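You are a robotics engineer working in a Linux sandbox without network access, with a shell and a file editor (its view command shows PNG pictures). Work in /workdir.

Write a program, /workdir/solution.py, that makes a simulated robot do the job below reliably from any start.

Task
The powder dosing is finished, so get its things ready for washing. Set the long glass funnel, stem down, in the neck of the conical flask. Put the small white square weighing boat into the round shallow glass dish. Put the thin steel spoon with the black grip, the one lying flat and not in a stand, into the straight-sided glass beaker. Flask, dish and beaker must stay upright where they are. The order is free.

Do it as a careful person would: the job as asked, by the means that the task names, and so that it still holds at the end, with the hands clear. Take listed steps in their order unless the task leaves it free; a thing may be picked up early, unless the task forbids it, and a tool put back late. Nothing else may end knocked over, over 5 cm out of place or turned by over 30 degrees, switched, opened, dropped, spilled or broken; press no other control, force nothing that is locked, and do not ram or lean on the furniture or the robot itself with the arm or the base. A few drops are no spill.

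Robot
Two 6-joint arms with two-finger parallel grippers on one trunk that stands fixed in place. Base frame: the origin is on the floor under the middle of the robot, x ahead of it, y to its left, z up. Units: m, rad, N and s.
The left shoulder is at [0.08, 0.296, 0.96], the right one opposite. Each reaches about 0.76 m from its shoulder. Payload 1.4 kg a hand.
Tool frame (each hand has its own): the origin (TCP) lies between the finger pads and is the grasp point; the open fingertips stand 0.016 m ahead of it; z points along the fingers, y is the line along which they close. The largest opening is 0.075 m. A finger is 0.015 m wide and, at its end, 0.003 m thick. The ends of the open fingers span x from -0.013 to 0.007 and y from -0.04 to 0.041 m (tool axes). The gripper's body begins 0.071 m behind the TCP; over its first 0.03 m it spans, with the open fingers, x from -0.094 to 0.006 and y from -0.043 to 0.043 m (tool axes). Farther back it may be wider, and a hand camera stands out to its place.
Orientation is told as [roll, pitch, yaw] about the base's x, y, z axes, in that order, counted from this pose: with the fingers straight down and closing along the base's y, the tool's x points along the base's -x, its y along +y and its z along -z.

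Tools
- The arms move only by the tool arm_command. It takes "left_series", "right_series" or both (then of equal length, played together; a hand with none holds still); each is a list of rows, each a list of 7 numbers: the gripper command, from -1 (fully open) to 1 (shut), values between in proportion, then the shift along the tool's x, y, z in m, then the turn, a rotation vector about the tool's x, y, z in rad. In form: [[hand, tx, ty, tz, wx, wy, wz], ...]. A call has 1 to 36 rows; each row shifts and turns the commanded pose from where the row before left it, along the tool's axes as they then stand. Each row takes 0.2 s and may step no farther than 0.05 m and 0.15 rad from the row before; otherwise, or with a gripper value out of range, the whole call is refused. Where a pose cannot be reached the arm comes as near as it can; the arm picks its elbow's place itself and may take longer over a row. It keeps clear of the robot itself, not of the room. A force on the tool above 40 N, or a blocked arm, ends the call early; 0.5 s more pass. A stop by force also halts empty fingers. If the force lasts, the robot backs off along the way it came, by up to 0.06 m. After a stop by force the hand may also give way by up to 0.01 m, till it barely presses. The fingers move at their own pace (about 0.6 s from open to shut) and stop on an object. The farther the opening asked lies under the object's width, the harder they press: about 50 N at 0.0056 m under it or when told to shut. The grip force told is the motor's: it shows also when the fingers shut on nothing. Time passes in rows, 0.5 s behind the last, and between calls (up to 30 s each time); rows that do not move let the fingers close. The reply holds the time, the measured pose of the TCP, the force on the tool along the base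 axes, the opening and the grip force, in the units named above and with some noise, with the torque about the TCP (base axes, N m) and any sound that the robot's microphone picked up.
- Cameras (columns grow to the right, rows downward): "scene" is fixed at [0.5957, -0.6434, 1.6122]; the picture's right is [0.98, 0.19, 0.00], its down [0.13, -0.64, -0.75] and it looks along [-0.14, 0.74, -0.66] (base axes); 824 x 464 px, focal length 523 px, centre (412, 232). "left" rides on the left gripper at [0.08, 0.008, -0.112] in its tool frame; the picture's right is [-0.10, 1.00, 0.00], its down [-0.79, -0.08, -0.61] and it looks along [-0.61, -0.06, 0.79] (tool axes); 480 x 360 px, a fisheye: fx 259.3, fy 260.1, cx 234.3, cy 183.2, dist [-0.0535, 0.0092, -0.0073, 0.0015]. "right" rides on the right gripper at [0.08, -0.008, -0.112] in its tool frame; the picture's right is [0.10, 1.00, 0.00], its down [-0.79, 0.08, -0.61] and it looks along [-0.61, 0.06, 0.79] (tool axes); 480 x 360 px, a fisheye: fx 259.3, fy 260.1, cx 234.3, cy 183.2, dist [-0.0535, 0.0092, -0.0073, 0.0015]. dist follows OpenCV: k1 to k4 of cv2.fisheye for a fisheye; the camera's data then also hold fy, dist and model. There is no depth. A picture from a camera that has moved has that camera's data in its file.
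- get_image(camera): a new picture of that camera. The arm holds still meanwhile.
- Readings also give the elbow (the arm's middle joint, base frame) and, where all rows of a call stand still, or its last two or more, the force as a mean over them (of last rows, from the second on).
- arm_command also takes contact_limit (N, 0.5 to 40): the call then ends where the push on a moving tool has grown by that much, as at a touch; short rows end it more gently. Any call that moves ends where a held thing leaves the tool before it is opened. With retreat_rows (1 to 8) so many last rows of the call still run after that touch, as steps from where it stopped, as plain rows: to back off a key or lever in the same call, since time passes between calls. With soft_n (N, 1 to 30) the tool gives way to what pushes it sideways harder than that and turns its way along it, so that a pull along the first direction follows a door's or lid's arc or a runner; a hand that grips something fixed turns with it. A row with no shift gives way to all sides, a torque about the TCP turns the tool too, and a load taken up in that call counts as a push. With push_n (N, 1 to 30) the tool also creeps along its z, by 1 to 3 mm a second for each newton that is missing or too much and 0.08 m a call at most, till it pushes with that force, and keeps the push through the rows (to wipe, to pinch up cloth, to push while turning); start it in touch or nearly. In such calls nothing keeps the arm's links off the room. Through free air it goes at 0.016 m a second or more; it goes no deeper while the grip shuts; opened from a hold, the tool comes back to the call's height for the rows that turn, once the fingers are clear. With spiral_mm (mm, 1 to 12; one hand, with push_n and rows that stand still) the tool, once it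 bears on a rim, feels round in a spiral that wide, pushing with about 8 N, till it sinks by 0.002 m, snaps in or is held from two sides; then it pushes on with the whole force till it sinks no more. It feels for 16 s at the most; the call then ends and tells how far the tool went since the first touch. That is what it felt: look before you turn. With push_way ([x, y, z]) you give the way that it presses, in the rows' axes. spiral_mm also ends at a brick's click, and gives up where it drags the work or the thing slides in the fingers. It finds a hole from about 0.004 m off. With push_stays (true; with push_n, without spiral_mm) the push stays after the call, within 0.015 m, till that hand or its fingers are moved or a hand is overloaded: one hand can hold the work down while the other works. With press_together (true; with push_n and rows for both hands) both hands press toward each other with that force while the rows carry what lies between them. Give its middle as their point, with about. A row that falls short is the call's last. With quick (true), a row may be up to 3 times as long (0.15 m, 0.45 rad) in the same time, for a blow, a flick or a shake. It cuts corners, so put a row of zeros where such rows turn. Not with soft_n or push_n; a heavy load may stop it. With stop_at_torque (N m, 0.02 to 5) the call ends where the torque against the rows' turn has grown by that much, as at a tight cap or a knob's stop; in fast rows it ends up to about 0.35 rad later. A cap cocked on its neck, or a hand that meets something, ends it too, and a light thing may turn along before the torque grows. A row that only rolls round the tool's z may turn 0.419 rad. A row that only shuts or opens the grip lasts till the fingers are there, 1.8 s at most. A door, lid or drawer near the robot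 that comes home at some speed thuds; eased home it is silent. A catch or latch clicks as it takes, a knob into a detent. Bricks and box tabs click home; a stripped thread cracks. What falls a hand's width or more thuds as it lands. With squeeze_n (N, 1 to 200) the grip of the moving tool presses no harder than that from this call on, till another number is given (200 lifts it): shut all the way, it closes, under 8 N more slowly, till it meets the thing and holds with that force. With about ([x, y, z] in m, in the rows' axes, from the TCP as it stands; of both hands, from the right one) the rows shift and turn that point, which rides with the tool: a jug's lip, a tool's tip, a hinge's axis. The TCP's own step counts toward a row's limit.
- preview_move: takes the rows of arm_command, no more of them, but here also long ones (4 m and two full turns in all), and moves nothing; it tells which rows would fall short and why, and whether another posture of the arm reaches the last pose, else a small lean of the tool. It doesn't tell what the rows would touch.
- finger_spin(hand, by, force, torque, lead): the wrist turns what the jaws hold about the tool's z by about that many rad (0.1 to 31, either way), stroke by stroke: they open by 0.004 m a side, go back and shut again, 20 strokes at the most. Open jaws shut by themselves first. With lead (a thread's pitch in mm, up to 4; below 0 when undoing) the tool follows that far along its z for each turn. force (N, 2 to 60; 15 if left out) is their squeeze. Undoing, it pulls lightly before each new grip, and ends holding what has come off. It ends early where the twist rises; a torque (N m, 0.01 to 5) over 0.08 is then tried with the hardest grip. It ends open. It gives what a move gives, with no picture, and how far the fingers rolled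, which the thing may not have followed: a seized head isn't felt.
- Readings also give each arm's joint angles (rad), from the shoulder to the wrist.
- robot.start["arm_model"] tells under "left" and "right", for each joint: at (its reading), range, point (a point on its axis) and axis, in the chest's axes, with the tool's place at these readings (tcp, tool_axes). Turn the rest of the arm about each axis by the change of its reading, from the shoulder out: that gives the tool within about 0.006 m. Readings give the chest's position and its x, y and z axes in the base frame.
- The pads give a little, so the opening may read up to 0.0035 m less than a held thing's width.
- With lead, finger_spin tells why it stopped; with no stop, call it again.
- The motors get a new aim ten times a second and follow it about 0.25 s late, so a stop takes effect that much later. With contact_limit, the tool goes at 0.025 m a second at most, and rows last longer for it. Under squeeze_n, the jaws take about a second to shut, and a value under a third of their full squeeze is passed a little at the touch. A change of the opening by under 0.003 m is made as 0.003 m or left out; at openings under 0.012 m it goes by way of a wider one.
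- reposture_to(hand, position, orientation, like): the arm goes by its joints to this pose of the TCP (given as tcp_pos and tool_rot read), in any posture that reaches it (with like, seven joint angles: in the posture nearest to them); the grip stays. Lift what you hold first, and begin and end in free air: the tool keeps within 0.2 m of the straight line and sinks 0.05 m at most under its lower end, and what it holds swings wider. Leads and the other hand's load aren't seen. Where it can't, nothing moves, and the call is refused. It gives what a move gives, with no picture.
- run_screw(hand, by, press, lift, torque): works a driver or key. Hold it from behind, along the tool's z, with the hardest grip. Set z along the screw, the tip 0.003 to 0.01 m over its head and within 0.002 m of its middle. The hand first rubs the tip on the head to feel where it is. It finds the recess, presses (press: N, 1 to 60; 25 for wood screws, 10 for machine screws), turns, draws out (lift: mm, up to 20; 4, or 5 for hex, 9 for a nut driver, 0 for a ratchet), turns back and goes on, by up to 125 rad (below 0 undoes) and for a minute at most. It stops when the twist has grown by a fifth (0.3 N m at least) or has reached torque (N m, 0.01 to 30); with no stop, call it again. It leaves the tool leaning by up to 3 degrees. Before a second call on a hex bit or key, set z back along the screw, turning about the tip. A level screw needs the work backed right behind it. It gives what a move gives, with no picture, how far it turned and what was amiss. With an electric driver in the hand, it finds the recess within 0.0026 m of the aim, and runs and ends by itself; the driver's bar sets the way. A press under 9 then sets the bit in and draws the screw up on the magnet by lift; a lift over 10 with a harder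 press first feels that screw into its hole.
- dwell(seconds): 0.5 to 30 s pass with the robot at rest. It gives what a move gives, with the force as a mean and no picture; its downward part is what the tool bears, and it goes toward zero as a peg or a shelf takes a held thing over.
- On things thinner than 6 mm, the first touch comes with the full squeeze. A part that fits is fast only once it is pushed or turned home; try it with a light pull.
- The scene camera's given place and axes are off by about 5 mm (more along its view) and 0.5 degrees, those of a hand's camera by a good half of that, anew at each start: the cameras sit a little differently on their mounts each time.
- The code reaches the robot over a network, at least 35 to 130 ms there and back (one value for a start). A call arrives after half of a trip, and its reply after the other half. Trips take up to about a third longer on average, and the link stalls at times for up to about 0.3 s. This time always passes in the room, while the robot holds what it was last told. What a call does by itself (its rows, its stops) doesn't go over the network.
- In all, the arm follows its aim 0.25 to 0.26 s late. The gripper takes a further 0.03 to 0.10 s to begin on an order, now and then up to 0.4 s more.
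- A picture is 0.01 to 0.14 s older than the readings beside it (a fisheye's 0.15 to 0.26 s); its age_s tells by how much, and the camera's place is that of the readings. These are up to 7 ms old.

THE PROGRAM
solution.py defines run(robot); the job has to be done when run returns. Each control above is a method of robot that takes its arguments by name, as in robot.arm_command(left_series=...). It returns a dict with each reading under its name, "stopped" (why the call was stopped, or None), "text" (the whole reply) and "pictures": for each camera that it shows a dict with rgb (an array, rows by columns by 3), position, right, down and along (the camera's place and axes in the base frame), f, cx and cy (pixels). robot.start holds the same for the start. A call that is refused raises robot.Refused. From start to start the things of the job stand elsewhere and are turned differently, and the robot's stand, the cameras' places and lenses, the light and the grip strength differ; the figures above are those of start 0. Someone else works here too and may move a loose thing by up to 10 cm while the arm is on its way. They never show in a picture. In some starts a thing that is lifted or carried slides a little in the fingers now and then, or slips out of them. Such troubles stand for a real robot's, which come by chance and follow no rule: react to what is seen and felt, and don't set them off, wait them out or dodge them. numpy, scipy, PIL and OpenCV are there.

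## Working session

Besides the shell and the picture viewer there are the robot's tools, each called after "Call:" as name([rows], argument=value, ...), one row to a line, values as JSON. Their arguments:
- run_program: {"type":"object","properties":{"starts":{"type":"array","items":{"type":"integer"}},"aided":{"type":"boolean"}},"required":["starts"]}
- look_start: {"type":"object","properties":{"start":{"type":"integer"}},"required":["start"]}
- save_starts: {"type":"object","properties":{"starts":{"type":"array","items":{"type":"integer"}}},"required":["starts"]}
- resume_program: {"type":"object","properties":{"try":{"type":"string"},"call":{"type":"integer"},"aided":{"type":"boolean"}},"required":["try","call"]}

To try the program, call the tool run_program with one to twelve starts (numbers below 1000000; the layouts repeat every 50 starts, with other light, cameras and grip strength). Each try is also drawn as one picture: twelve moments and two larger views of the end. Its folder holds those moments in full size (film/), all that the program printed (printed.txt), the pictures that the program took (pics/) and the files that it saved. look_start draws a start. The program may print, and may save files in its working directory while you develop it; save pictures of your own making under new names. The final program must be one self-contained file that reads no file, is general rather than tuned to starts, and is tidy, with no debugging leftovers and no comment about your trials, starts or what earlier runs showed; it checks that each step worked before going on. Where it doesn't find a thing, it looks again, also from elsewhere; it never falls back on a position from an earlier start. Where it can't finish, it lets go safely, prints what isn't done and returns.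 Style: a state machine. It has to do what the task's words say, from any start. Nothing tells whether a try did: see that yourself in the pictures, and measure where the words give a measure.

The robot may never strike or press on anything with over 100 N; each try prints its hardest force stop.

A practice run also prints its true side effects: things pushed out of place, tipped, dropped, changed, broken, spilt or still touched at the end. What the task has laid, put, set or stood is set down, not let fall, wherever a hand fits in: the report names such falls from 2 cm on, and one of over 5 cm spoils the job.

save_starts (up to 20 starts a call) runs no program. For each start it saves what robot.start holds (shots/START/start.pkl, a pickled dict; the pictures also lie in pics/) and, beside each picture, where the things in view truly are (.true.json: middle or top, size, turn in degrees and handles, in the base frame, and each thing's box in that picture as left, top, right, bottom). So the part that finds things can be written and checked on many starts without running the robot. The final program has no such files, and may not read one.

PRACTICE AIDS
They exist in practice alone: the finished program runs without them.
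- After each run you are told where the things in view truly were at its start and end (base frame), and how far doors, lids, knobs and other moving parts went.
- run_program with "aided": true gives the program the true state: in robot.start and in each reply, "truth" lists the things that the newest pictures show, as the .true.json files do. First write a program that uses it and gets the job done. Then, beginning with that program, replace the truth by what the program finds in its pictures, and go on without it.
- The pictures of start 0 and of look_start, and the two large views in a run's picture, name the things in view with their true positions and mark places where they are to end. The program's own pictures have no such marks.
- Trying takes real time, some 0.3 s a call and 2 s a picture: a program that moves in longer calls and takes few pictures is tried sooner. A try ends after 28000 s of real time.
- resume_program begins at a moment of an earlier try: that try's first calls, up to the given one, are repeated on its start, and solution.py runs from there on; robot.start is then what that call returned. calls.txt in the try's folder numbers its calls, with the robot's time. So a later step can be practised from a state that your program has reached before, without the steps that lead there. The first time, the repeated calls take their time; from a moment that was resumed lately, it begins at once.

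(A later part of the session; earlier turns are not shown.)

```bash
cd /workdir; cat parts/p3_world.py; cat dev/debug.py
```

```text
# ---------------------------------------------------------------------- what the robot knows

NAMES = ("beaker", "funnel", "flask", "dish", "spoon", "boat")
VESSEL = {"boat": "dish", "spoon": "beaker", "funnel": "flask"}
BENCH_AREA = np.array([[0.33, -0.56], [0.9, 0.56]])
# The merit of an outline that confirms a thing at its place, and the merit that finds it anew.
SEEN = {"beaker": 0.22, "funnel": 0.22, "flask": 0.22, "dish": 0.27, "spoon": 0.38, "boat": 0.22, "gripper": 0.22}
SEEN_OFF_BENCH = {"funnel": 0.22, "spoon": 0.25, "boat": 0.22}
FOUND = {"beaker": 0.37, "funnel": 0.34, "flask": 0.34, "dish": 0.36, "spoon": 0.45, "boat": 0.34}
CLEARLY = 0.12                                # merit beyond SEEN that leaves no doubt
FAINT = 0.15                                  # how far short of FOUND a find is still worth a vote
SLIP = {"boat": spread([0.001, 0, 0.001], [0, 3 * DEG, 0]),         # how each may slide in the fingers
        "spoon": spread([0.005, 0, 0.005], [0, 14 * DEG, 0]), "funnel": spread([0.007, 0, 0.004], [0, 12 * DEG, 0])}


class Arm:
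    """One arm: its readings and, by the belief's calibration, where it truly is."""

    ZEROS = 2 * DEG                                           # spreads: of the joints' zeros,
    SAG = 0.003                                               # of their give per N m,
    ROOT = spread(0.006, 0.3 * DEG)                           # of the arm's footing,
    PLAY = np.array([0.15, 0.15, 0.2, 0.3, 0.35, 0.35]) * DEG  # of the joints from stop to stop
    MOUNT = spread([0.003, 0.002, 0.0035], 0.3 * DEG)         # and of the camera on the hand

    def __init__(self, hand, belief, start):
        self.hand, self.belief = hand, belief
        self.slots, self.mount_slots = belief.claim(21), belief.claim(6)
        self.joints, self.opening = self.joints_in(start), start[hand + "_opening"]
        self.grip, self.lead = -1.0, np.zeros(6)              # as commanded: the fingers; the aim's lead on the joints
        self.mount = compose(inverse(links(hand, self.joints)[3]), camera_pose(start["pictures"][hand]))

    def joints_in(self, reading):
        q, s = reading[self.hand + "_joint angles"], -SIDE[self.hand]
        return np.array([s * q[0], q[1], q[3], q[4], s * (q[5] - np.pi / 2), s * q[6]])

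    def read(self, reading):
        joints = self.joints_in(reading)
        travel = np.linalg.norm(joints - self.joints)
        if travel > 0.004:
            self.belief.forget(self.slots[15:], 0.9 * np.exp(-travel / 0.7))
        self.joints, self.opening = joints, reading[self.hand + "_opening"]

    def joint_errors(self, joints, states):
        upper, fore, wrist, tool = links(self.hand, joints)
        s, e, w, h = (np.sum(point * spin(2, joints[..., 0])[..., 0], -1) for point in
                      (upper[0], fore[0], wrist[0], tool[0] - apply(tool[1], HAND - 0.05 * UP)))
        torques = 9.8 * np.stack([1.1 * e + 0.5 * w + 1.45 * h - 3.05 * s, 0.5 * w + 1.45 * h - 1.95 * e,
                                  1.2 * (h - w)], -1)
        v = states[..., self.slots]
        sag = (0.002 + self.SAG * v[..., 6:9]) * torques
        return self.ZEROS * v[..., :6] + self.PLAY * v[..., 15:] + sag @ np.eye(6)[1:4]

    def footing(self, states):
        root = arm_root(self.hand), np.eye(3)
        return compose(twisted(root, self.ROOT * states[..., self.slots[9:15]]), inverse(root))

    def frames(self, joints, states=None):
        """True frames of the links for joint readings."""
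        states = self.belief.mean if states is None else states
        footing = self.footing(states)
        return [compose(footing, frame) for frame in links(self.hand, joints + self.joint_errors(joints, states))]

    def pose_at(self, states):
        return self.frames(self.joints, states)[3]

    def pose(self):
        return self.pose_at(self.belief.mean)

    def mount_at(self, states):
        return twisted(self.mount, self.MOUNT * states[..., self.mount_slots])

    def camera(self):
        return Body(self.hand, np.r_[self.slots, self.mount_slots],
                    lambda states: compose(self.pose_at(states), self.mount_at(states)))

    def solve(self, pose):
        """Joint readings that truly put the tool at the poses, and the room left to the arm's limits (m)."""
        true, reach = joints_for(self.hand, compose(inverse(self.footing(self.belief.mean)), pose))
        joints = true - self.joint_errors(true - self.joint_errors(true, self.belief.mean), self.belief.mean)
        too_straight = np.maximum(0.45 - joints[..., 2:3], 0)         # out of reach, the elbow still stays bent
        return joints + too_straight * [0, -0.49, 1, -0.51, 0, 0], np.minimum(joint_room(joints), reach - 0.002)

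    def balls(self, joints, opening):
        frames = self.frames(joints)
        return np.concatenate([placed(frame, balls) for frame, balls in
                               zip(frames, LINK_BALLS + (hand_balls(self.hand, opening),))], -2)


class Thing(Body):
    """One of the job's things; it rests on the bench, or has a holder: a hand or a vessel."""

    def __init__(self, name, belief):
        super().__init__(name, belief.claim(6), None)
        self.own, self.belief, self.holder, self.doubt = self.slots, belief, None, None
        self.known, self.sought, self.fallen = False, True, False
        self.sightings = {}                         # merit beyond what is needed, in the newest pictures that can tell
        self.witnesses, self.evidence = set(), 0.0  # the cameras that have seen it where it was found; their last vote
        self.proven = False                         # whether they have left no doubt of it
        self.bed = self.backdrop = None             # its pose and the scene before it was taken up

    def pose(self):
        return self.pose_at(self.belief.mean)

    def seen(self, surplus=0.0):
        return any(merit >= surplus for merit in self.sightings.values())

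    def missed(self):
        return bool(self.sightings) and not self.seen()

    def vote(self):
        """Sums up the sightings; the search for the thing ends when two cameras bear it out."""
        if self.sightings:
            self.evidence = sum(max(merit, -0.08) for merit in self.sightings.values())
        self.proven |= self.evidence > 2 * CLEARLY
        if len(self.witnesses) > 1 and self.seen() and (self.holder or self.evidence > CLEARLY):
            self.sought = False
        return self.evidence

    def question(self):
        self.sought, self.witnesses = True, set()

    def rest(self, pose, shape, askew=False):
        """Puts the thing on the bench; askew, it may lean on something."""
        angles = np.array([12 * askew, 12 * askew, 10 * (self.name in VESSEL)]) * DEG
        doubt = spread([0.02, 0.02, 0.004 * askew], angles)
        self.belief.forget(self.own)
        self.slots, self.doubt, self.holder, self.sightings = self.own, doubt, None, {}
        self.shape, self.known, self.witnesses, self.evidence, self.proven = shape, True, set(), 0.0, False
        self.pose_at = lambda states: twisted(pose, doubt * states[..., self.own])

    def attach(self, holder, seat, doubt, pivot=0.0):
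        """Seats the thing in a holder; in doubt, it turns about the point of its z axis at pivot."""
        if self.holder is None:
            self.bed = self.pose()
        self.belief.forget(self.own)
        self.slots, self.doubt, self.holder, self.sightings = np.r_[self.own, holder.slots], doubt, holder, {}
        seat, back = compose(seat, (pivot * UP, np.eye(3))), (-pivot * UP, np.eye(3))
        self.pose_at = lambda states: compose(holder.pose_at(states),
                                              compose(twisted(seat, doubt * states[..., self.own]), back))

    def lose(self):
        self.known, self.sought, self.holder, self.sightings, self.evidence = False, True, None, {}, 0.0

    def seat(self):
        return compose(inverse(self.holder.pose()), self.pose())

    def loosen(self, by):
        self.belief.loosen(self.own, np.divide(by, self.doubt, out=np.zeros(6), where=self.doubt > 0))


class World:
    """Keeps track of arms, cameras and things."""

    def __init__(self, robot):
        self.robot, self.belief, self.rng = robot, Belief(), np.random.default_rng(0)
        self.arms = {hand: Arm(hand, self.belief, robot.start) for hand in SIDE}
        self.things = {name: Thing(name, self.belief) for name in NAMES}
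        self.trial = Thing("spoon", self.belief)
        slots, given = self.belief.claim(6), camera_pose(robot.start["pictures"]["scene"])
        doubt = spread(0.006, 0.45 * DEG)
        self.scene = Body("scene", slots, lambda states: twisted(given, doubt * states[..., slots]))

    def load_of(self, arm):
        return next(((thing.name, thing.seat()) for thing in self.things.values() if thing.holder is arm), None)

    def calibrate_mount(self, arm, picture):
        """Finds how the camera sits on its hand from the open fingers in its picture."""
        view = View(picture, Body(arm.hand, arm.mount_slots, arm.mount_at))
        origin = np.zeros(3), np.eye(3)
        fingers = Body("gripper", arm.mount_slots, lambda states: twisted(origin, 0 * states[..., :6]))
        merit, _, state = self.best_fit(view, fingers)
        if merit > SEEN["gripper"]:
            self.belief.fit([(view, fingers)], state, (1.5, 1), keep=True)

    def view(self, camera, picture):
        """The picture, with all that the robot's own body hides marked."""
        view = View(picture, self.scene if camera == "scene" else self.arms[camera].camera())
        eye = view.pose_at(self.belief.mean)
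        for arm in self.arms.values():
            if arm.hand != camera:
                view.hide(arm.balls(arm.joints, arm.opening), eye, 0.004)
                continue
            mount = arm.mount_at(self.belief.mean)
            finger = np.vstack([FINGER_EDGE, [[-0.06, 0.0375, -0.06], [0.006, 0.0375, -0.06]]])
            for side in (1, -1):
                view.hide_hull((finger + [0, (arm.opening - OPEN) / 2, 0]) * [1, side, 1], mount)
            view.hide_hull(np.array(list(itertools.product((-0.09, 0.008), (-0.052, 0.052), (-0.061, -0.07)))), mount)
        return view

    def best_fit(self, view, thing, count=1200):
        """The best match of a thing near its believed pose: merit, share in view and state."""
        states = self.belief.draws(np.union1d(view.slots, thing.slots), count, self.rng)
        rough = view.match(thing.shape, thing.pose_at(states), view.pose_at(states), 2, 2)[0]
        best = -np.inf, 0.0, 0.0, None
        for k in [0, *np.argsort(-rough)[:3]]:
            state, cost = self.belief.fit([(view, thing)], states[k])
            merit, share = view.match(thing.shape, thing.pose_at(state), view.pose_at(state))
            if merit - 0.004 * cost > best[0] and cost < 30:
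                best = merit - 0.004 * cost, merit / max(share, 0.3), share, state
        return best[1:]

    def track(self, view, thing, surplus=0.0):
        """Takes in the view if it shows the thing about where it is believed to be; tells whether it did."""
        thing.sightings.pop(view.name, None)
        if view.match(thing.shape, thing.pose(), view.pose_at(self.belief.mean))[1] < 0.25:
            return False
        fits, shape = {}, thing.shape
        for thing.shape in {shape} | {posture[0] for posture in POSTURES[thing.name] if thing.fallen}:
            fits[thing.shape] = self.best_fit(view, thing)
        best = max(sorted(fits), key=lambda each: fits[each][0] - UNLIKELY.get(each, 0))
        merit, share, state = fits[best]
        NOTE(view, thing, merit, share)
        merit -= (SEEN_OFF_BENCH if thing.holder else SEEN)[thing.name]
        thing.shape = best if merit >= surplus else shape
        if merit >= surplus:
            self.belief.fit([(view, thing)], state, (1.5, 1), keep=True)
            thing.witnesses.add(view.name)
        if merit >= surplus or merit < 0 and (share > 0.5 or state is None):
            thing.sightings[view.name] = merit
        return merit >= surplus

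    def sweep(self, view, posture, area, yaws, bare=True):
        """The best place for a thing in this posture on this part of the bench, bare or not, with its merit."""
        shape, eye = posture[0], view.pose_at(self.belief.mean)
        x, y = (grid.ravel() for grid in np.meshgrid(*(np.arange(a, b, 0.005) for a, b in area.T)))
        spots = (np.stack([x, y, BENCH + 0 * x], -1) - eye[0]) @ eye[1]
        inside = (spots[:, 2] > 0) & (np.abs(view.project(spots) - view.centre) < view.centre + 20).all(1)
        doubt = bare * view.doubt(shape, resting(posture, x, y, yaws[0]), eye)
        x, y, doubt = (values[inside & (doubt < 0.35)] for values in (x, y, doubt))
        rough = []
        for yaw, first in itertools.product(yaws, range(0, len(x), 4000)):
            part = slice(first, first + 4000)
            poses = resting(posture, x[part], y[part], yaw)
            merit = view.match(shape, poses, eye, 2 if view.name == "scene" else 3, 2)[0] - doubt[part]
            rough += [(merit[k], *poses[0][k, :2], yaw) for k in np.argsort(-merit)[:12]]
        tried, best = [], (0.0, None)
        for _, *place in sorted(rough, reverse=True):
            if len(tried) < 10 and all((np.abs(np.subtract(place, old)) > [0.008, 0.008, 0.15]).any() for old in tried):
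                tried.append(place)
                self.trial.rest(resting(posture, *place), shape)
                state, cost = self.belief.fit([(view, self.trial)], windows=(4, 3, 2.5, 2, 1.5, 1))
                pose, camera = self.trial.pose_at(state), view.pose_at(state)
                merit, share = view.match(shape, pose, camera)
                merit = merit / max(share, 0.75) - bare * view.doubt(shape, pose, camera) - 0.004 * cost
                if merit > best[0]:
                    best = merit, pose
        return best

    def search(self, view, thing):
        """The poses on the bench at which this view may show the thing, with their outlines and merits."""
        area, yaw = BENCH_AREA, 0.0
        if not thing.sought:
            area = np.clip(thing.pose()[0][:2] + [[-0.14], [0.14]], *BENCH_AREA)
            yaw = yaw_of(thing.pose())
        usable, eye = view.usable.copy(), view.pose_at(self.belief.mean)
        for other in self.things.values():
            if other is not thing and other.sightings.get(view.name, -1) >= 0:
                points = outline(other.shape, compose(inverse(other.pose()), eye)[0])[0]
                view.hide(placed(other.pose(), np.c_[points, np.full(len(points), 0.001)]), eye, 0)
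        finds = []
        for posture in POSTURES[thing.name][:None if thing.fallen else 1]:
            lies = posture[2] % 180 > 0
            yaws = np.arange(0, 360, 5) if lies else np.arange(0, 90 if thing.name == "boat" else 180, 15)
            near = (np.cos(yaws * DEG) > 0.97) | (not lies) | thing.fallen
            for some in filter(len, (yaws[near], yaws[~near]) if thing.name in VESSEL else [yaws[:1]]):
                merit, pose = self.sweep(view, posture, area, yaw + some * DEG)
                NOTE(view, thing, merit, -1 if merit > FOUND[thing.name] else -2)
                finds.append((pose, posture[0], merit))
                if merit > FOUND[thing.name]:
                    break
        if thing.name == "boat" and thing.fallen and self.things["dish"].known:
            area = self.things["dish"].pose()[0][:2] + [[-0.03], [0.031]]
            merit, pose = self.sweep(view, POSTURES["boat"][0], area, np.arange(0, 90, 15) * DEG, False)
            NOTE(view, thing, merit, -1 if merit > FOUND[thing.name] else -2)
            finds += [(pose, "boat", merit)] if merit > FOUND["boat"] else []
        view.usable = usable
        return finds

    def find(self, views, thing):
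        """Searches for a thing that is unknown or may have left its place. All views vote on each find;
        a faint one counts only where two of them show it clearly."""
        def settle(body, finder, pose, shape):
            dish, eye = self.things["dish"], finder.pose_at(self.belief.mean)[0]
            on_dish = thing.name == "boat" and dish.known and np.linalg.norm(pose[0] - dish.pose()[0]) < 0.07
            body.rest(shifted(pose, 0.005 * on_dish * (eye - pose[0]) / (eye - pose[0])[2]), shape, on_dish)
            for view in sorted(views, key=lambda view: view is not finder):
                self.track(view, body)
            return body.vote()

        self.trial.name = thing.name
        enough = 0 if thing.seen(CLEARLY) and not thing.sought else CLEARLY
        best = thing.evidence + 0.14 if thing.known else -np.inf, None
        least = FOUND[thing.name] - FAINT * (thing.sought and len(views) > 1)
        for view in views:
            if thing.sightings.get(view.name, -1 if thing.sought else 1) >= enough:
                continue
            for pose, shape, merit in self.search(view, thing):
                if merit > least:
                    with self.belief.supposing():
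                        votes = settle(self.trial, view, pose, shape)
                    clear = sum(each > CLEARLY for each in self.trial.sightings.values())
                    PRINT("    cand", thing.name, view.name, round(merit, 2), pose[0][:2].round(3), {k[0]: round(float(v), 2) for k, v in self.trial.sightings.items()})
                    if votes > best[0] and (merit > FOUND[thing.name] or clear > 1):
                        best = votes, (view, pose, shape)
        if best[1]:
            NOTE(best[1][0], thing, best[0], -3)
            settle(thing, *best[1])

    def study(self, pictures):
        """Takes in all that these pictures, taken together, show; returns the views."""
        views = [self.view(camera, picture) for camera, picture in pictures.items()]
        pairs = []
        for thing in sorted(self.things.values(), key=lambda thing: thing.holder is not None):
            thing.sightings = {}
            if thing.known:
                thing.loosen(spread(0.0005, 0.25 * DEG))
                pairs += [(view.against(*thing.backdrop) if view.name == "scene" and thing.holder and thing.backdrop
                           else view, thing) for view in views        # a hand's camera can't tell how its load has slid
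                          if thing.holder is not self.arms.get(view.name, False)]
        SHOWN = pairs
        for surplus in (CLEARLY, 0):
            pairs = [pair for pair in pairs if not self.track(*pair, surplus)]
        for view in views:
            if view.name in self.arms and not self.load_of(self.arms[view.name]):
                self.recalibrate(view)
        for view, thing in pairs:
            if thing.sightings.get(view.name, 0) < 0 and isinstance(thing.holder, Arm):
                thing.loosen(SLIP[thing.name])
                self.track(view, thing)
        for thing in self.things.values():
            thing.vote()
            if thing.sought or thing.holder is None:
                self.find(views, thing)
        SHOW(self, views, SHOWN)
        return views

    def recalibrate(self, view):
        """Takes back the trust in an arm whose camera shows the things all beside their places."""
        def merits(states, *coarse):
            camera = view.pose_at(states)
            return np.array([view.match(thing.shape, thing.pose_at(states), camera, *coarse)[0] for thing in things])

        things = [thing for thing in self.things.values() if thing.holder is None and view.name in thing.sightings]
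        if sum(thing.sightings[view.name] < 0 for thing in things) < 1 or len(things) < 2 \
                or sum(thing.sightings[view.name] > CLEARLY for thing in things) > len(things) / 2:
            return
        slots, pairs = self.arms[view.name].slots, [(view, thing) for thing in things]
        before = merits(self.belief.mean)
        with self.belief.supposing():
            self.belief.loosen(slots, 0.8)
            states = self.belief.draws(slots, 4000, self.rng)
            fits = [self.belief.fit(pairs, states[k])[0] for k in np.argsort(-merits(states, 3, 2).sum(0))[:5]]
        state = max(fits, key=lambda state: merits(state).sum())
        gains = np.sort(merits(state) - before)
        NOTE(view, things[0], gains.sum(), -5)
        if gains.sum() > 0.3 and gains[-2] > 0.08 and gains[0] > -0.03:
            NOTE(view, things[0], gains.sum(), -4)
            self.belief.loosen(slots, 0.8)
            self.belief.fit(pairs, state, (1.5, 1), keep=True)
            for thing in things:
                self.track(view, thing)


def NOTE(*a): pass
def SHOW(*a): pass

# ================= development only =================
import pickle,time
np.set_printoptions(precision=4,suppress=True,linewidth=200)
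_TN={'glass funnel':'funnel','conical flask':'flask','white weighing boat':'boat','petri dish':'dish','powder spoon':'spoon','lab beaker':'beaker'}
_D=dict(log=[],replies=[],notes=[],n=0,truth={},ims=[],state='',last={})
def PRINT(*a):
    if a[0]=='   short' and _D['log']: _D['log'][-1]+=' '.join(map(str,a))[2:];return
    if _D['log']: open('log.txt','a').write(_D['log'][-1]+'\n')
    _D['log'].append(' '.join(str(np.round(x,4)) if isinstance(x,float) else str(x).replace('\n','') for x in a))
def NOTE(v,t,m,s):
    if t is not _D['W'].trial: _D['notes'].append((v.name,t.name[:3],f'{m:.2f}'.replace('0.','.')+('' if s>.9 else 'gain' if s<-4.5 else 'RECAL' if s<-3.5 else 'TAKEN' if s<-2.5 else '?' if s<-1.5 else 'F' if s<0 else f'({s:.1f})'.replace('0.','.'))))
_wi=World.__init__
def _w(s,r): _D['W']=s;_wi(s,r)
World.__init__=_w
def STEP_NOTE(task,state): _D['state']=state.name;PRINT('==',state.name,'call',len(_D['replies']))
def _true_pose(name,t):
    c=np.array(t['centre'])
    if name in('funnel','spoon'):
        R=spin(2,np.radians(t['yaw']+180))@spin(1,np.radians(t['tilt']));return c+R[:,2]*(FUNNEL_STEM-.118 if name=='funnel' else SPOON_LENGTH-.062),R
    return c-UP*t['size'][2]/2,spin(2,np.radians(t['yaw']))
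def SHOW(W,views,pairs):
    for view in views: _show(W,view,pairs)
    _D['notes'].clear();_D['truth']={}
def _show(W,view,pairs):
    for v,t in pairs:
        if v.name==view.name and isinstance(t.holder,Arm) and t.name!='boat': view=v
    x=W.belief.mean;im=cv2.cvtColor((255*(view.gray/255)**.8).astype('u1'),cv2.COLOR_GRAY2BGR)
    im[...,0]=np.where(view.usable>0,im[...,0],np.minimum(im[...,0].astype(int)+50,255));im=cv2.resize(im,None,fx=2,fy=2,interpolation=cv2.INTER_CUBIC)
    for t in W.things.values():
        if not t.known: continue
        px,an,la,w,_=view.trace(t.shape,compose(inverse(view.pose_at(x)),t.pose()))
        for p,ww in zip(px,w):
            if ww>0 and abs(p).max()<3000: cv2.circle(im,(int((p[0]+.5)*8-2),int((p[1]+.5)*8-2)),6,(0,0,255) if t.sightings.get(view.name,-1)>=0 else (0,200,200),-1,cv2.LINE_AA,2)
    cv2.putText(im,f"{_D['n']} {_D['state']} {view.name}",(8,30),0,1,(0,160,0),2)
    cv2.imwrite(f"v{_D['n']:03d}.jpg",im,[1,80])
    e=[];T=_D['truth'];_D['last'].update(T);L=_D['last']
    for n,t in W.things.items():
        if n in VESSEL and n in T and t.known and isinstance(t.holder,Arm) and VESSEL[n] in L:
            tp=_true_pose(n,T[n]);tv=_true_pose(VESSEL[n],L[VESSEL[n]])[0];p=t.pose();v=W.things[VESSEL[n]].pose()[0]
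            z=p[1][:,2];tl=np.radians(T[n]['tilt']);z=unit(z*[1,1,0])*np.sin(tl)+UP*np.cos(tl)
            true=np.array(T[n]['centre'])-z*{'funnel':.118,'spoon':.062,'boat':.005}[n]-tv;bel=p[0]-LOW_END[n]*p[1][:,2]-v
            e.append(f"{n[:3]} tip{(true*1000).round(0)} err{((bel-true)*1000).round(0)} tilt {np.degrees(np.arccos(min(1,p[1][2,2]))):.0f}/{T[n]['tilt']}")
    N={}
    for c,n,m in _D['notes']:
        if c==view.name and m not in N.setdefault(n,[]): N[n].append(m)
    PRINT(f"v{_D['n']}",view.name,*(n+' '+','.join(m) for n,m in N.items()),'|',*e);_D['n']+=1
class _Spy:
    def __init__(s,r): s.r,s.start,s.Refused=r,r.start,r.Refused
    def get_image(s,**k):
        x=s.r.get_image(**k);_D['truth'].update({_TN.get(t['name']):t for t in x.get('truth',[])})
        _D['replies'].append(('get_image',k,{a:({c:{f:(cv2.imencode('.png',v)[1] if f=='rgb' else v) for f,v in p.items()} for c,p in b.items()} if a=='pictures' else b) for a,b in x.items()}));return x
    def reposture_to(s,**k):
        x=s.r.reposture_to(**k);_D['replies'].append(('arm_command',{k['hand']+'_series':[]},x));PRINT('REPOSTURE',x[k['hand']+'_joint angles']);return x
    def arm_command(s,**k):
        x=s.r.arm_command(**k);_D['replies'].append(('arm_command',k,x));h='left' if 'left_series' in k else 'right';rows=np.array(k[h+'_series'])
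        extra=[l for l in x['text'].split('\n') if not l.startswith(('t:','left_','right_','chest','left joints','right joints'))]
        PRINT('  ',h[0],len(rows),'d%.1f'%(1000*np.linalg.norm(rows[:,1:4].sum(0))),'t',x['t'],'o',x[h+'_opening'],x[h+'_finger_force'],'z',x[h+'_tcp_pos'][2],*extra);return x
_settle,_glide=Driver.settle,Driver.glide
def _s(self,arm,pose,point=np.zeros(3),*a,**k):
    _settle(self,arm,pose,point,*a,**k);PRINT('   settled',(1000*self.miss(arm,pose,point)).round(1))
def _g(self,arm,pose,*a,**k):
    r=_glide(self,arm,pose,*a,**k);_D['log'][-1]+=' miss '+str((twist_between(pose,arm.pose())*spread(1000,1/DEG)).round(1));return r
Driver.settle,Driver.glide=_s,_g
_run=run
def run(robot):
    t0=time.process_time()
    try: _run(_Spy(robot))
    finally:
        import resource;PRINT('cpu',round(time.process_time()-t0),'MB',resource.getrusage(0).ru_maxrss//1024)
        open('log.txt','w').write('\n'.join(_D['log'])+'\n');pickle.dump((dict(robot.start),_D['replies']),open('log.pkl','wb'))
```

```bash
cd /workdir; cat parts/p2_vision.py; cat dev/smoke.py; cat dev/t35.py; cat dev/build.sh
```

```text
# ------------------------------------------------------------------------ outlines of things

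LINE, STEP, SHINE = 0, 1, 2      # a dark line; an edge that is darker to its left; a bright line
FUNNEL_STEM = 0.142
SPOON_GRIP = np.array([0.014, 0.016, 0.0125])             # half sizes
SPOON_LENGTH = 0.1115                                     # from the grip's middle to the bowl's end
FLASK_HEIGHT, BEAKER_HEIGHT = 0.145, 0.095


def ring(radius, height, count, kind):
    angle = (np.arange(count) + 0.5) * 2 * np.pi / count
    c, s = np.cos(angle), np.sin(angle)
    points = np.stack([radius * c, radius * s, height + 0 * c], -1)
    return points, np.stack([-s, c, 0 * c], -1), kind, 1.0


def flanks(eye, low, high, count):
    """Both silhouette lines of a cone between two (radius, height) pairs, as seen from eye."""
    share = np.tile((np.arange(count) + 0.5) / count, 2)
    radius, height = low[0] + share * (high[0] - low[0]), low[1] + share * (high[1] - low[1])
    slope = (high[0] - low[0]) / (high[1] - low[1])
    x, y, z = (eye[..., k, None] for k in range(3))
    cosine = (low[0] + slope * (z - low[1])) / np.hypot(x, y)
    angle = np.arctan2(y, x) + np.repeat([1, -1], count) * np.arccos(np.clip(cosine, -1, 1))
    c, s = np.cos(angle), np.sin(angle)
    points = np.stack([radius * c, radius * s, height + 0 * c], -1)
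    return points, np.stack([slope * c, slope * s, 1 + 0 * c], -1), LINE, np.abs(cosine) < 0.95


def block(eye, half, count):
    """The edges of a dark box that lie on its silhouette, as seen from eye."""
    parts = []
    for along, sign_a, sign_b in itertools.product(range(3), (1, -1), (1, -1)):
        a, b = (along + 1) % 3, (along + 2) % 3
        points = np.zeros((count, 3))
        points[:, along] = half[along] * 1.7 * ((np.arange(count) + 0.5) / count - 0.5)
        points[:, a], points[:, b] = sign_a * half[a], sign_b * half[b]
        way = (sign_a * eye[..., a] > half[a]) * 1.0 - (sign_b * eye[..., b] > half[b])
        tangent = (way * sign_a * sign_b)[..., None, None] * np.eye(3)[along]
        parts.append((points, tangent, STEP, np.abs(way)[..., None]))
    return parts


def square(half, height, count, kind):
    run = ((np.arange(count) + 0.5) / count - 0.5) * 1.6 * half
    side = np.stack([half + 0 * run, run, height + 0 * run], -1)
    quarters = spin(2, np.arange(4) * np.pi / 2)
    return [(side @ q.T, q[:, 1] * (-1 if kind == STEP else 1), kind, 1.0) for q in quarters]


FINGER_EDGE = np.array([[-0.042, 0.0375, -0.0375], [-0.0254, 0.0375, -0.0125], [-0.0154, 0.0375, 0.003],
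                        [-0.0039, 0.0375, 0.0146], [0.006, 0.039, 0.0184], [0.006, 0.042, 0.003],
                        [0.006, 0.0446, -0.012], [0.006, 0.0526, -0.031], [0.006, 0.0608, -0.0507],
                        [0.006, 0.0613, -0.059]])


def gripper_edges():
    """The silhouette of the open fingers as their own camera sees it."""
    parts = []
    for side in (1, -1):
        for a, b, count in zip(FINGER_EDGE, FINGER_EDGE[1:], (6, 4, 3, 2, 3, 3, 4, 4, 2)):
            points = (a + np.outer((np.arange(count) + 0.5) / count, b - a)) * [1, side, 1]
            parts.append((points, -side * unit(b - a) * [1, side, 1], STEP, 1.0))
    return parts


def outline(name, eye):
    """Points, tangents, kinds and weights of a thing's visible curves, in its own frame."""
    if name == "dish":
        parts = [ring(0.043, 0.0128, 48, LINE)]
    elif name == "beaker":
        parts = [ring(0.0345, 0.095, 40, LINE), flanks(eye, (0.0323, 0.01), (0.0323, 0.08), 8),
                 ring(0.0346, 0.002, 16, STEP)]
    elif name == "flask":
        parts = [ring(0.017, 0.1434, 24, LINE), flanks(eye, (0.0151, 0.108), (0.0151, 0.135), 3),
                 flanks(eye, (0.0384, 0.008), (0.0151, 0.107), 10), ring(0.0416, 0.002, 24, STEP)]
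    elif name == "funnel":
        parts = [ring(0.0442, 0.0932, 36, LINE), flanks(eye, (0.0045, 0.0), (0.0407, 0.09), 12),
                 flanks(eye, (0.0039, -FUNNEL_STEM), (0.0039, 0.0), 14)]
    elif name == "boat":
        parts = square(0.0236, 0.01, 6, STEP) + square(0.0218, 0.01, 6, SHINE)
    elif name == "upturned boat":
        parts = square(0.0195, 0.01, 12, STEP)
    elif name == "gripper":
        parts = gripper_edges()
    else:
        rod = np.outer(np.linspace(-0.105, -0.02, 14), UP)
        half = [0.0119, 0.0154, 0.011] if name == "spoon" else [0.0154, 0.0119, 0.011]
        clear = np.linalg.norm(np.cross(rod, unit(eye[..., None, :] - rod)), axis=-1) > 0.014      # of the grip
        parts = block(eye, np.array(half), 4) + [(rod, UP, LINE, clear)]
    shapes = [eye.shape[:-1] + (part[0].shape[-2],) for part in parts]
    points, tangents = (np.concatenate([np.broadcast_to(part[k], shape + (3,))
                                        for part, shape in zip(parts, shapes)], -2) for k in (0, 1))
    kinds = np.concatenate([np.full(shape[-1], part[2]) for part, shape in zip(parts, shapes)])
    weights = np.concatenate([np.broadcast_to(part[3], shape) for part, shape in zip(parts, shapes)], -1)
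    return points, tangents, kinds, weights * 1.0


# How things rest on the bench: outline, height and tilt of their frame. All but the first follow a fall.
POSTURES = {"boat": (("boat", 0.0, 0), ("upturned boat", 0.0, 0)),
            "spoon": (("spoon", SPOON_GRIP[0], 90), ("spoon on edge", SPOON_GRIP[1], 90),
                      ("spoon", 0.0145, 130), ("spoon", SPOON_GRIP[2], 180)),
            "funnel": (("funnel", 0.0285, 80), ("funnel", 0.094, 180)),
            **{name: ((name, 0.0, 0),) for name in ("dish", "beaker", "flask")}}
UNLIKELY = {"upturned boat": 0.08}                        # the lead in merit that a rare outline needs


def resting(posture, x, y, yaw):
    """Poses of a thing on the bench; a funnel or spoon that lies has its z along yaw."""
    x, y, yaw = np.broadcast_arrays(x, y, yaw)
    return np.stack([x, y, BENCH + posture[1] + 0 * x], -1), spin(2, yaw) @ spin(1, posture[2] * DEG)


def yaw_of(pose):
    return np.arctan2(-pose[1][0, 1], pose[1][1, 1])


# ---------------------------------------------------------------------------------- pictures

class Belief:
    """All unknowns as one Gaussian; each is a deviation in units of its first spread."""

    def __init__(self):
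        self.mean, self.covariance = np.zeros(0), np.zeros((0, 0))

    def claim(self, count):
        slots = np.arange(count) + len(self.mean)
        self.mean, self.covariance = np.pad(self.mean, (0, count)), np.pad(self.covariance, (0, count))
        self.forget(slots)
        return slots

    def forget(self, slots, kept=0.0):
        """Lets these unknowns take new values, which keep the given share of the old ones."""
        self.mean[slots] *= kept
        self.covariance[slots] *= kept
        self.covariance[:, slots] *= kept
        self.covariance[slots, slots] += 1 - kept ** 2

    def loosen(self, slots, by):
        self.covariance[slots, slots] += np.square(by)

    @contextlib.contextmanager
    def supposing(self):
        """What is taken in meanwhile is dropped again."""
        saved = self.mean.copy(), self.covariance.copy()
        yield
        self.mean, self.covariance = saved

    def draws(self, slots, count, rng):
        """Random states in which these slots vary; the first one is the mean."""
        root = np.linalg.cholesky(self.covariance[np.ix_(slots, slots)] + 1e-12 * np.eye(len(slots)))
        states = np.tile(self.mean, (count, 1))
        states[1:, slots] += 1.2 * rng.normal(size=(count - 1, len(slots))) @ root.T
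        return states

    def fit(self, pairs, start=None, windows=(3, 2.5, 2, 1.5, 1.5, 1), keep=False):
        """The state in which outlines and pictures of the (view, thing) pairs agree best, and
        how unlikely it was beforehand. With keep, the belief takes it in."""
        bodies = list({id(body): body for pair in pairs for body in pair}.values())
        slots = np.unique(np.concatenate([body.slots for body in bodies]))
        before = np.linalg.inv(self.covariance[np.ix_(slots, slots)])
        state = (self.mean if start is None else start).copy()
        nudges = np.zeros((len(slots) + 1, len(state)))
        nudges[1 + np.arange(len(slots)), slots] = 1e-4
        for window in windows:
            poses, twists = {}, {}
            for body in bodies:
                p, r = body.pose_at(state + nudges)
                change = r[1:] @ r[0].T
                poses[id(body)] = p[0], r[0]
                twists[id(body)] = np.c_[p[1:] - p[0], change[:, 2, 1], change[:, 0, 2], change[:, 1, 0]].T / 1e-4
            normal, pull = before.copy(), before @ (self.mean - state)[slots]
            for view, thing in pairs:
                offsets, weights, slopes, points = view.offsets(thing.shape, poses[id(thing)], poses[id(view)], window)
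                jacobian = sum(sign * np.hstack([slopes, np.cross(points - poses[id(body)][0], slopes)])
                               @ twists[id(body)] for body, sign in ((thing, 1), (view, -1)))
                normal += jacobian.T @ (jacobian * weights[:, None])
                pull += jacobian.T @ (weights * offsets)
            state[slots] += np.linalg.solve(normal, pull)
        step = (state - self.mean)[slots]
        if keep:
            gain = self.covariance[:, slots] @ before
            self.mean = self.mean + gain @ step
            self.covariance -= gain @ (self.covariance[np.ix_(slots, slots)] - np.linalg.inv(normal)) @ gain.T
            self.covariance = (self.covariance + self.covariance.T) / 2
        return state, step @ before @ step


class Body:
    """Something with an uncertain pose: pose_at(states) depends on these slots of the state."""

    def __init__(self, name, slots, pose_at):
        self.name, self.shape, self.slots, self.pose_at = name, name, slots, pose_at


def camera_pose(picture):
    axes = np.array([picture["right"], picture["down"], picture["along"]], float).T
    return np.array(picture["position"], float), Rotation.from_matrix(axes).as_matrix()


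class View(Body):
    """A picture with its line and edge maps; its pose is that of the camera."""

    WAYS = 12                                                       # orientations per half turn

    def __init__(self, picture, camera):
        super().__init__(camera.name, camera.slots, camera.pose_at)
        self.focal = np.array([picture["f"], picture.get("fy", picture["f"])])
        self.centre = np.array([picture["cx"], picture["cy"]]) - 0.5
        self.fisheye = picture["dist"] if picture.get("model") == "fisheye" else None
        self.gray = np.asarray(picture["rgb"], np.float32).mean(2)
        self.usable = np.zeros(self.gray.shape, np.uint8)
        self.usable[3:-3, 3:-3] = 1
        if self.fisheye is not None:
            y, x = np.indices(self.gray.shape)
            rim = (cv2.blur(self.gray, (3, 3)) < 12) & (np.hypot(x - self.centre[0], y - self.centre[1]) > 220)
            self.usable[cv2.dilate(rim.astype(np.uint8), np.ones((11, 11))) > 0] = 0
        self.filter()

    def against(self, gray, usable):
        """This view without the fine detail that an earlier picture of the same fixed camera showed too."""
        view = copy.copy(self)
        view.usable = self.usable & usable
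        gain = np.median(((self.gray + 1) / (gray + 1))[view.usable > 0])
        view.gray = np.maximum(self.gray - gain * (gray - cv2.GaussianBlur(gray, (0, 0), 6)), 0)
        view.filter(any_line=True)
        return view

    def filter(self, any_line=False):
        """Fills the maps [kind, orientation, row, column] of strength over the grain."""
        level = cv2.GaussianBlur(self.gray, (0, 0), 3) + 30
        bright = level > np.percentile(level, 55)
        y, x = np.mgrid[-6:7, -6:7].astype(np.float32)

        def responses(width, order):
            out = []
            for angle in np.arange(self.WAYS) * np.pi / self.WAYS:
                across = (x * np.cos(angle) + y * np.sin(angle)) / width
                bell = np.exp(-0.5 * (across ** 2 + ((y * np.cos(angle) - x * np.sin(angle)) / 2) ** 2))
                kernel = bell * (across if order == 1 else across ** 2 - (bell * across ** 2).sum() / bell.sum())
                out.append(cv2.filter2D(self.gray, -1, kernel / np.abs(kernel).sum()) / level)
            out = np.array(out)
            return out / max(1.48 * np.median(np.abs(out[::3, bright])), 0.002)

        ridge, edge = responses(0.9, 2), responses(0.9, 1)
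        dark = np.maximum(ridge - 0.4 * np.abs(edge), 0.3 * np.abs(edge))
        shine = -ridge - 0.2 * np.abs(edge)
        self.strength = np.empty((4 * self.WAYS,) + self.gray.shape, np.float16)
        self.evidence = np.empty(self.strength.shape, np.uint8)     # 127 stands for certainty
        for k, layer in enumerate(itertools.chain(np.maximum(dark, shine) if any_line else dark, edge, -edge, shine)):
            self.strength[k], self.evidence[k] = layer, 127.5 - 381 / (np.maximum(layer, 1) + 2)
        self.busy = np.maximum(self.evidence.max(0) / 127 - 0.25, 0)
        self.merits = {}

    def merit(self, slack):
        """Evidence over the clutter around it, for outlines that may lie slack pixels off."""
        if slack not in self.merits:
            disc = cv2.getStructuringElement(cv2.MORPH_ELLIPSE, (2 * slack + 1, 2 * slack + 1))
            wide = np.array([cv2.dilate(layer, disc) for layer in self.evidence], np.int8)
            for a, b in ((0, 1), (1, 3), (3, 4)):
                group = wide[a * self.WAYS:b * self.WAYS]
                group -= np.rint(cv2.GaussianBlur(group.mean(0, np.float32), (0, 0), 4 + slack)).astype(np.int8)
            self.merits[slack] = wide
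        return self.merits[slack]

    def project(self, points):
        """Pixels of points given in the camera's frame."""
        flat, depth = points[..., :2], points[..., 2]
        if self.fisheye is None:
            scale = 1 / np.maximum(depth, 1e-3)
        else:
            radius = np.hypot(flat[..., 0], flat[..., 1]) + 1e-9
            angle = np.arctan2(radius, depth)
            k, s = self.fisheye, np.minimum(angle, 1.3) ** 2
            scale = angle * (1 + s * (k[0] + s * (k[1] + s * (k[2] + s * k[3])))) / radius
        return flat * scale[..., None] * self.focal + self.centre

    def cell(self, pixels):
        rows, columns = self.gray.shape
        return (np.clip(pixels[..., 1] + 0.5, 0, rows - 1).astype(int),
                np.clip(pixels[..., 0] + 0.5, 0, columns - 1).astype(int))

    def hide(self, balls, camera, margin):
        """Marks what lies behind (or around) these balls as not usable."""
        centres = (balls[:, :3] - camera[0]) @ camera[1]
        distance = np.linalg.norm(centres, axis=1)
        ahead = (centres[:, 2] > 0.3 * distance) & (distance > 0.03)
        radii = (balls[:, 3] + margin) / distance * self.focal[0]
        if self.fisheye is None:
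            radii *= (distance / np.maximum(centres[:, 2], 1e-3)) ** 1.5
        for pixel, radius in zip(self.project(centres[ahead]), radii[ahead]):
            cv2.circle(self.usable, (int(pixel[0]), int(pixel[1])), int(radius + 2), 0, -1)

    def hide_hull(self, points, camera):
        inside = (points - camera[0]) @ camera[1]
        if inside[:, 2].min() > 0.01:
            hull = cv2.convexHull(self.project(inside).astype(np.int32))
            cv2.fillConvexPoly(self.usable, hull, 0)
            cv2.polylines(self.usable, [hull], True, 0, 5)

    def trace(self, name, seen, every=1):
        """Pixels, normals, map layers, weights and points of a thing at pose seen (camera frame)."""
        points, tangents, kinds, weights = outline(name, inverse(seen)[0])
        back = np.swapaxes(seen[1], -1, -2)
        points = points[..., ::every, :] @ back + seen[0][..., None, :]
        pixels = self.project(points)
        way = self.project(points + 1e-3 * (tangents[..., ::every, :] @ back)) - pixels
        angle = np.arctan2(way[..., 0], -way[..., 1])
        sector = np.rint(angle * self.WAYS / np.pi).astype(int)
        kinds = kinds[::every]
        layers = np.array([0, 1, 3])[kinds] * self.WAYS + sector % (np.array([1, 2, 1])[kinds] * self.WAYS)
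        return pixels, angle, layers, weights[..., ::every], points

    def match(self, name, pose, camera, slack=1, every=1):
        """Mean merit of a thing's outline at the poses, and the share of it that is in view."""
        pixels, _, layers, weights, _ = self.trace(name, compose(inverse(camera), pose), every)
        cell = self.cell(pixels)
        shown = weights * self.usable[cell]
        total = weights.sum(-1) + 1e-9
        return (self.merit(slack)[(layers,) + cell] * shown).sum(-1) / (127 * total), shown.sum(-1) / total

    def doubt(self, name, pose, camera):
        """What speaks against a find: a grip that is not black, no plain bench round a boat or dish."""
        seen = compose(inverse(camera), pose)

        def cells(points):
            return self.cell(self.project(points @ np.swapaxes(seen[1], -1, -2) + seen[0][..., None, :]))

        if "spoon" in name:
            grip = self.gray[cells(np.vstack([np.eye(3), -np.eye(3)]) * 0.006)].mean(-1)
            bench = self.gray[cells(np.array(list(itertools.product([0.014], (-0.04, 0.04), (-0.08, -0.04, 0, 0.04)))))]
            return np.clip(1.5 * (grip / (np.sort(bench, -1)[..., -3] + 1) - 0.35), 0, 0.5)
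        if name not in ("boat", "upturned boat", "dish"):
            return 0 * pose[0][..., 0]
        halo = 9 * np.linalg.norm(seen[0], axis=-1)[..., None, None] / self.focal[0]
        around = cells(ring(1, 0, 20, LINE)[0] * ((0.044 if name == "dish" else 0.031) + halo) + 0.005 * UP)
        inside = self.gray[cells(ring(0.008, 0.005, 4, LINE)[0])].mean(-1)
        unlike = np.abs(np.log((np.median(self.gray[around], -1) + 1) / (inside + 1)))
        clutter = np.sort(np.where(self.usable[around], self.busy[around], 0.15), -1)[..., :14].mean(-1)
        return 1.5 * clutter + np.clip(2 * (unlike - 0.12), 0, 0.5) + UNLIKELY.get(name, 0)

    def offsets(self, name, pose, camera, window):
        """How far the picture's curves lie beside the thing's outline, with weights and slopes."""
        pixels, angle, layers, weights, points = self.trace(name, compose(inverse(camera), pose))
        normals = np.stack([np.cos(angle), np.sin(angle)], -1)
        steps = np.arange(-int(4 * window) - 2, int(4 * window) + 3) * 0.5
        rows, columns = self.gray.shape
        probe = np.clip(pixels[:, None] + steps[:, None] * normals[:, None], 0, (columns - 1.01, rows - 1.01))
        u, v = probe[..., 0].astype(int), probe[..., 1].astype(int)
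        a, b = probe[..., 0] - u, probe[..., 1] - v
        layer, s = layers[:, None], self.strength
        profile = ((s[layer, v, u] * (1 - a) + s[layer, v, u + 1] * a) * (1 - b)
                   + (s[layer, v + 1, u] * (1 - a) + s[layer, v + 1, u + 1] * a) * b)
        before, here, after = profile[:, :-2], profile[:, 1:-1], profile[:, 2:]
        clear = np.maximum(here - 1, 0)
        peaks = (here >= before) * (here > after) * clear / (clear + 4) * np.exp(-0.5 * (steps[1:-1] / window) ** 2)
        best = np.arange(len(pixels)), peaks.argmax(1)
        bend = np.minimum(before[best] - 2 * here[best] + after[best], -1e-6)
        offsets = steps[1:-1][best[1]] + np.clip(0.25 * (before[best] - after[best]) / bend, -0.25, 0.25)
        weights = weights * peaks[best] * self.usable[self.cell(pixels)]
        slopes = np.stack([((self.project(points + 1e-4 * axis) - pixels) * normals).sum(-1) / 1e-4
                           for axis in camera[1]], -1)
        return offsets, weights, slopes, points @ camera[1].T + camera[0]


"""kinematic dry run of solution.py with perfect perception: smoke.py START..."""
import sys,os,numpy as np,time
from truth import load
import lib
os.makedirs('/tmp/smoke',exist_ok=True)
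for i in map(int,sys.argv[1:]):
    G={};exec(compile(open('/workdir/solution.py').read(),'sol','exec'),G);g=type('g',(),G);start,T=load(i);os.chdir('/tmp/smoke')
    class R:
        class Refused(Exception): pass
        def __init__(s):
            s.start=start;s.q={h:G['Arm'].joints_in(type('a',(),{'hand':h}),start) for h in('left','right')};s.o={h:.075 for h in s.q};s.t=0;s.low=9
        def reply(s):
            r={'stopped':None,'t':round(s.t,1),'text':''}
            for h,q in s.q.items():
                k=-G['SIDE'][h];r.update({h+'_joint angles':[k*q[0],q[1],0,q[2],q[3],k*q[4]+np.pi/2,k*q[5]],h+'_opening':s.o[h],h+'_finger_force':0,h+'_tcp_pos':G['links'](h,q)[3][0].round(4)})
            return r
        def arm_command(s,**k):
            h='left' if 'left_series' in k else 'right';p=G['links'](h,s.q[h])[3];rows=k[h+'_series'];assert 1<=len(rows)<=36
            for r in rows:
                assert np.linalg.norm(r[1:4])<=.05 and np.linalg.norm(r[4:])<=.15 and abs(r[0])<=1
                p=G['compose'](p,(np.array(r[1:4]),G['turn'](r[4:])));s.t+=.2;s.low=min(s.low,G['joints_for'](h,p)[0][2])
            s.q[h]=G['joints_for'](h,p)[0];s.o[h]=G['WIDTH'][K[0].part] if r[0]==1 else (1-r[0])*.0375
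            return s.reply()
        def get_image(s,camera): return {**s.reply(),'pictures':start['pictures']}
    K=[];ti=G['Task'].__init__;G['Task'].__init__=lambda s,r:(ti(s,r),K.append(s))[0]
    real=G['World'].study;first=[1]
    def study(W,pics):
        if first: first.clear();real(W,pics);W.belief.mean[:]=0;[t.rest(lib.true_pose(n,T[n]),n) for n,t in W.things.items()]
        for t in W.things.values():
            if not t.known: t.rest(t.bed,t.name)
            t.sightings={c:.3 for c in pics};t.witnesses|=set(pics);t.sought=False
        return [type('v',(),{'gray':0,'usable':0})]*len(pics)
    G['World'].study=study;G['World'].calibrate_mount=lambda *a:0;r=R();t0=time.time();G['run'](r);print(i,'t',round(r.t),'elbow',round(r.low,2),'real',round(time.time()-t0));os.chdir('/workdir/dev')
"""open-loop perception on recorded runs: t35.py RUN [last call]; things are lost/fallen or put in vessels by the log's states"""
import sys,os,re,glob,pickle,cv2,numpy as np,time
name=sys.argv[1];upto=int(sys.argv[2]) if len(sys.argv)>2 else 10**6;verbose=len(sys.argv)>3
d=sorted(glob.glob(f'/workdir/runs/{name}'))[-1];start,rep=pickle.load(open(d+'/log.pkl','rb'))
os.makedirs('/tmp/ol/'+name,exist_ok=True);os.chdir('/tmp/ol/'+name)
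G={};exec(compile(open('/workdir/solution.py').read(),'sol','exec'),G);globals().update({k:v for k,v in G.items() if not k.startswith('__')})
states={}
for l in open(d+'/log.txt'):
    if l.startswith('=='): states.setdefault(int(l.split()[-1]),[]).append(l.split()[1])
class R: pass
R.start=start;W=World(R);t0=time.time();L={}
def report(i):
    while _D['log']:
        l=_D['log'].pop(0)
        if verbose and i>=int(sys.argv[3]) or 'RECAL' in l or 'TAKEN' in l and i>3: print('  ',l[:230])
    E={n:t.pose()[0]-_true_pose(n,L[n])[0] for n,t in W.things.items() if t.known and n in L and t.holder is None}
    m=np.median(list(E.values()),0);bad={n:(1000*(e-m)[:2]).round() for n,e in E.items() if np.hypot(*(e-m)[:2])>.006}
    if bad: print(i,_D['state'],'OFF',bad,{n:round(np.degrees(np.arccos(t.pose()[1][2,2]))) for n,t in W.things.items() if n in bad})
W.study({'scene':start['pictures']['scene']})
for a in W.arms.values(): W.calibrate_mount(a,start['pictures'][a.hand])
pics={};held=None
for i,(k,a,x) in enumerate(rep[:upto]+[('end',0,0)]):
    if pics and (k!='get_image' or a['camera'] in pics or i in states): W.study(pics);pics={};report(i)
    for s in states.get(i,[]):
        _D['state']=s
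        if s=='LIFT':
            arm=min(W.arms.values(),key=lambda a:a.pose()[0][2]);held=min((W.things[n] for n in VESSEL if W.things[n].known),key=lambda t:np.linalg.norm(t.pose()[0]-arm.pose()[0]));held.lose();held.sought=False
        if s=='RECOVER' and held: held.sought=held.fallen=True;held=None
        if s=='CHECK': held=None
    if k=='arm_command':
        for arm in W.arms.values(): arm.read(x)
    elif k=='get_image':
        p=x['pictures'][a['camera']];p['rgb']=cv2.imdecode(p['rgb'],1);pics[a['camera']]=p;L.update({_TN.get(t['name']):t for t in x.get('truth',[])})
print(name,'done',round(time.time()-t0))
#!/bin/bash
# build.sh [final | drop "names" seed]
cd /workdir
if [ "$1" = final ]; then python dev/strip.py; else cat parts/p*.py dev/debug.py > solution.py; fi
if [ "$1" = drop ]; then sed "s/__DROPS__/'$2'.split()/; s/__SEED__/${3:-0}/" dev/drop.py >> solution.py; fi
python -m py_compile solution.py && rm -rf __pycache__
```

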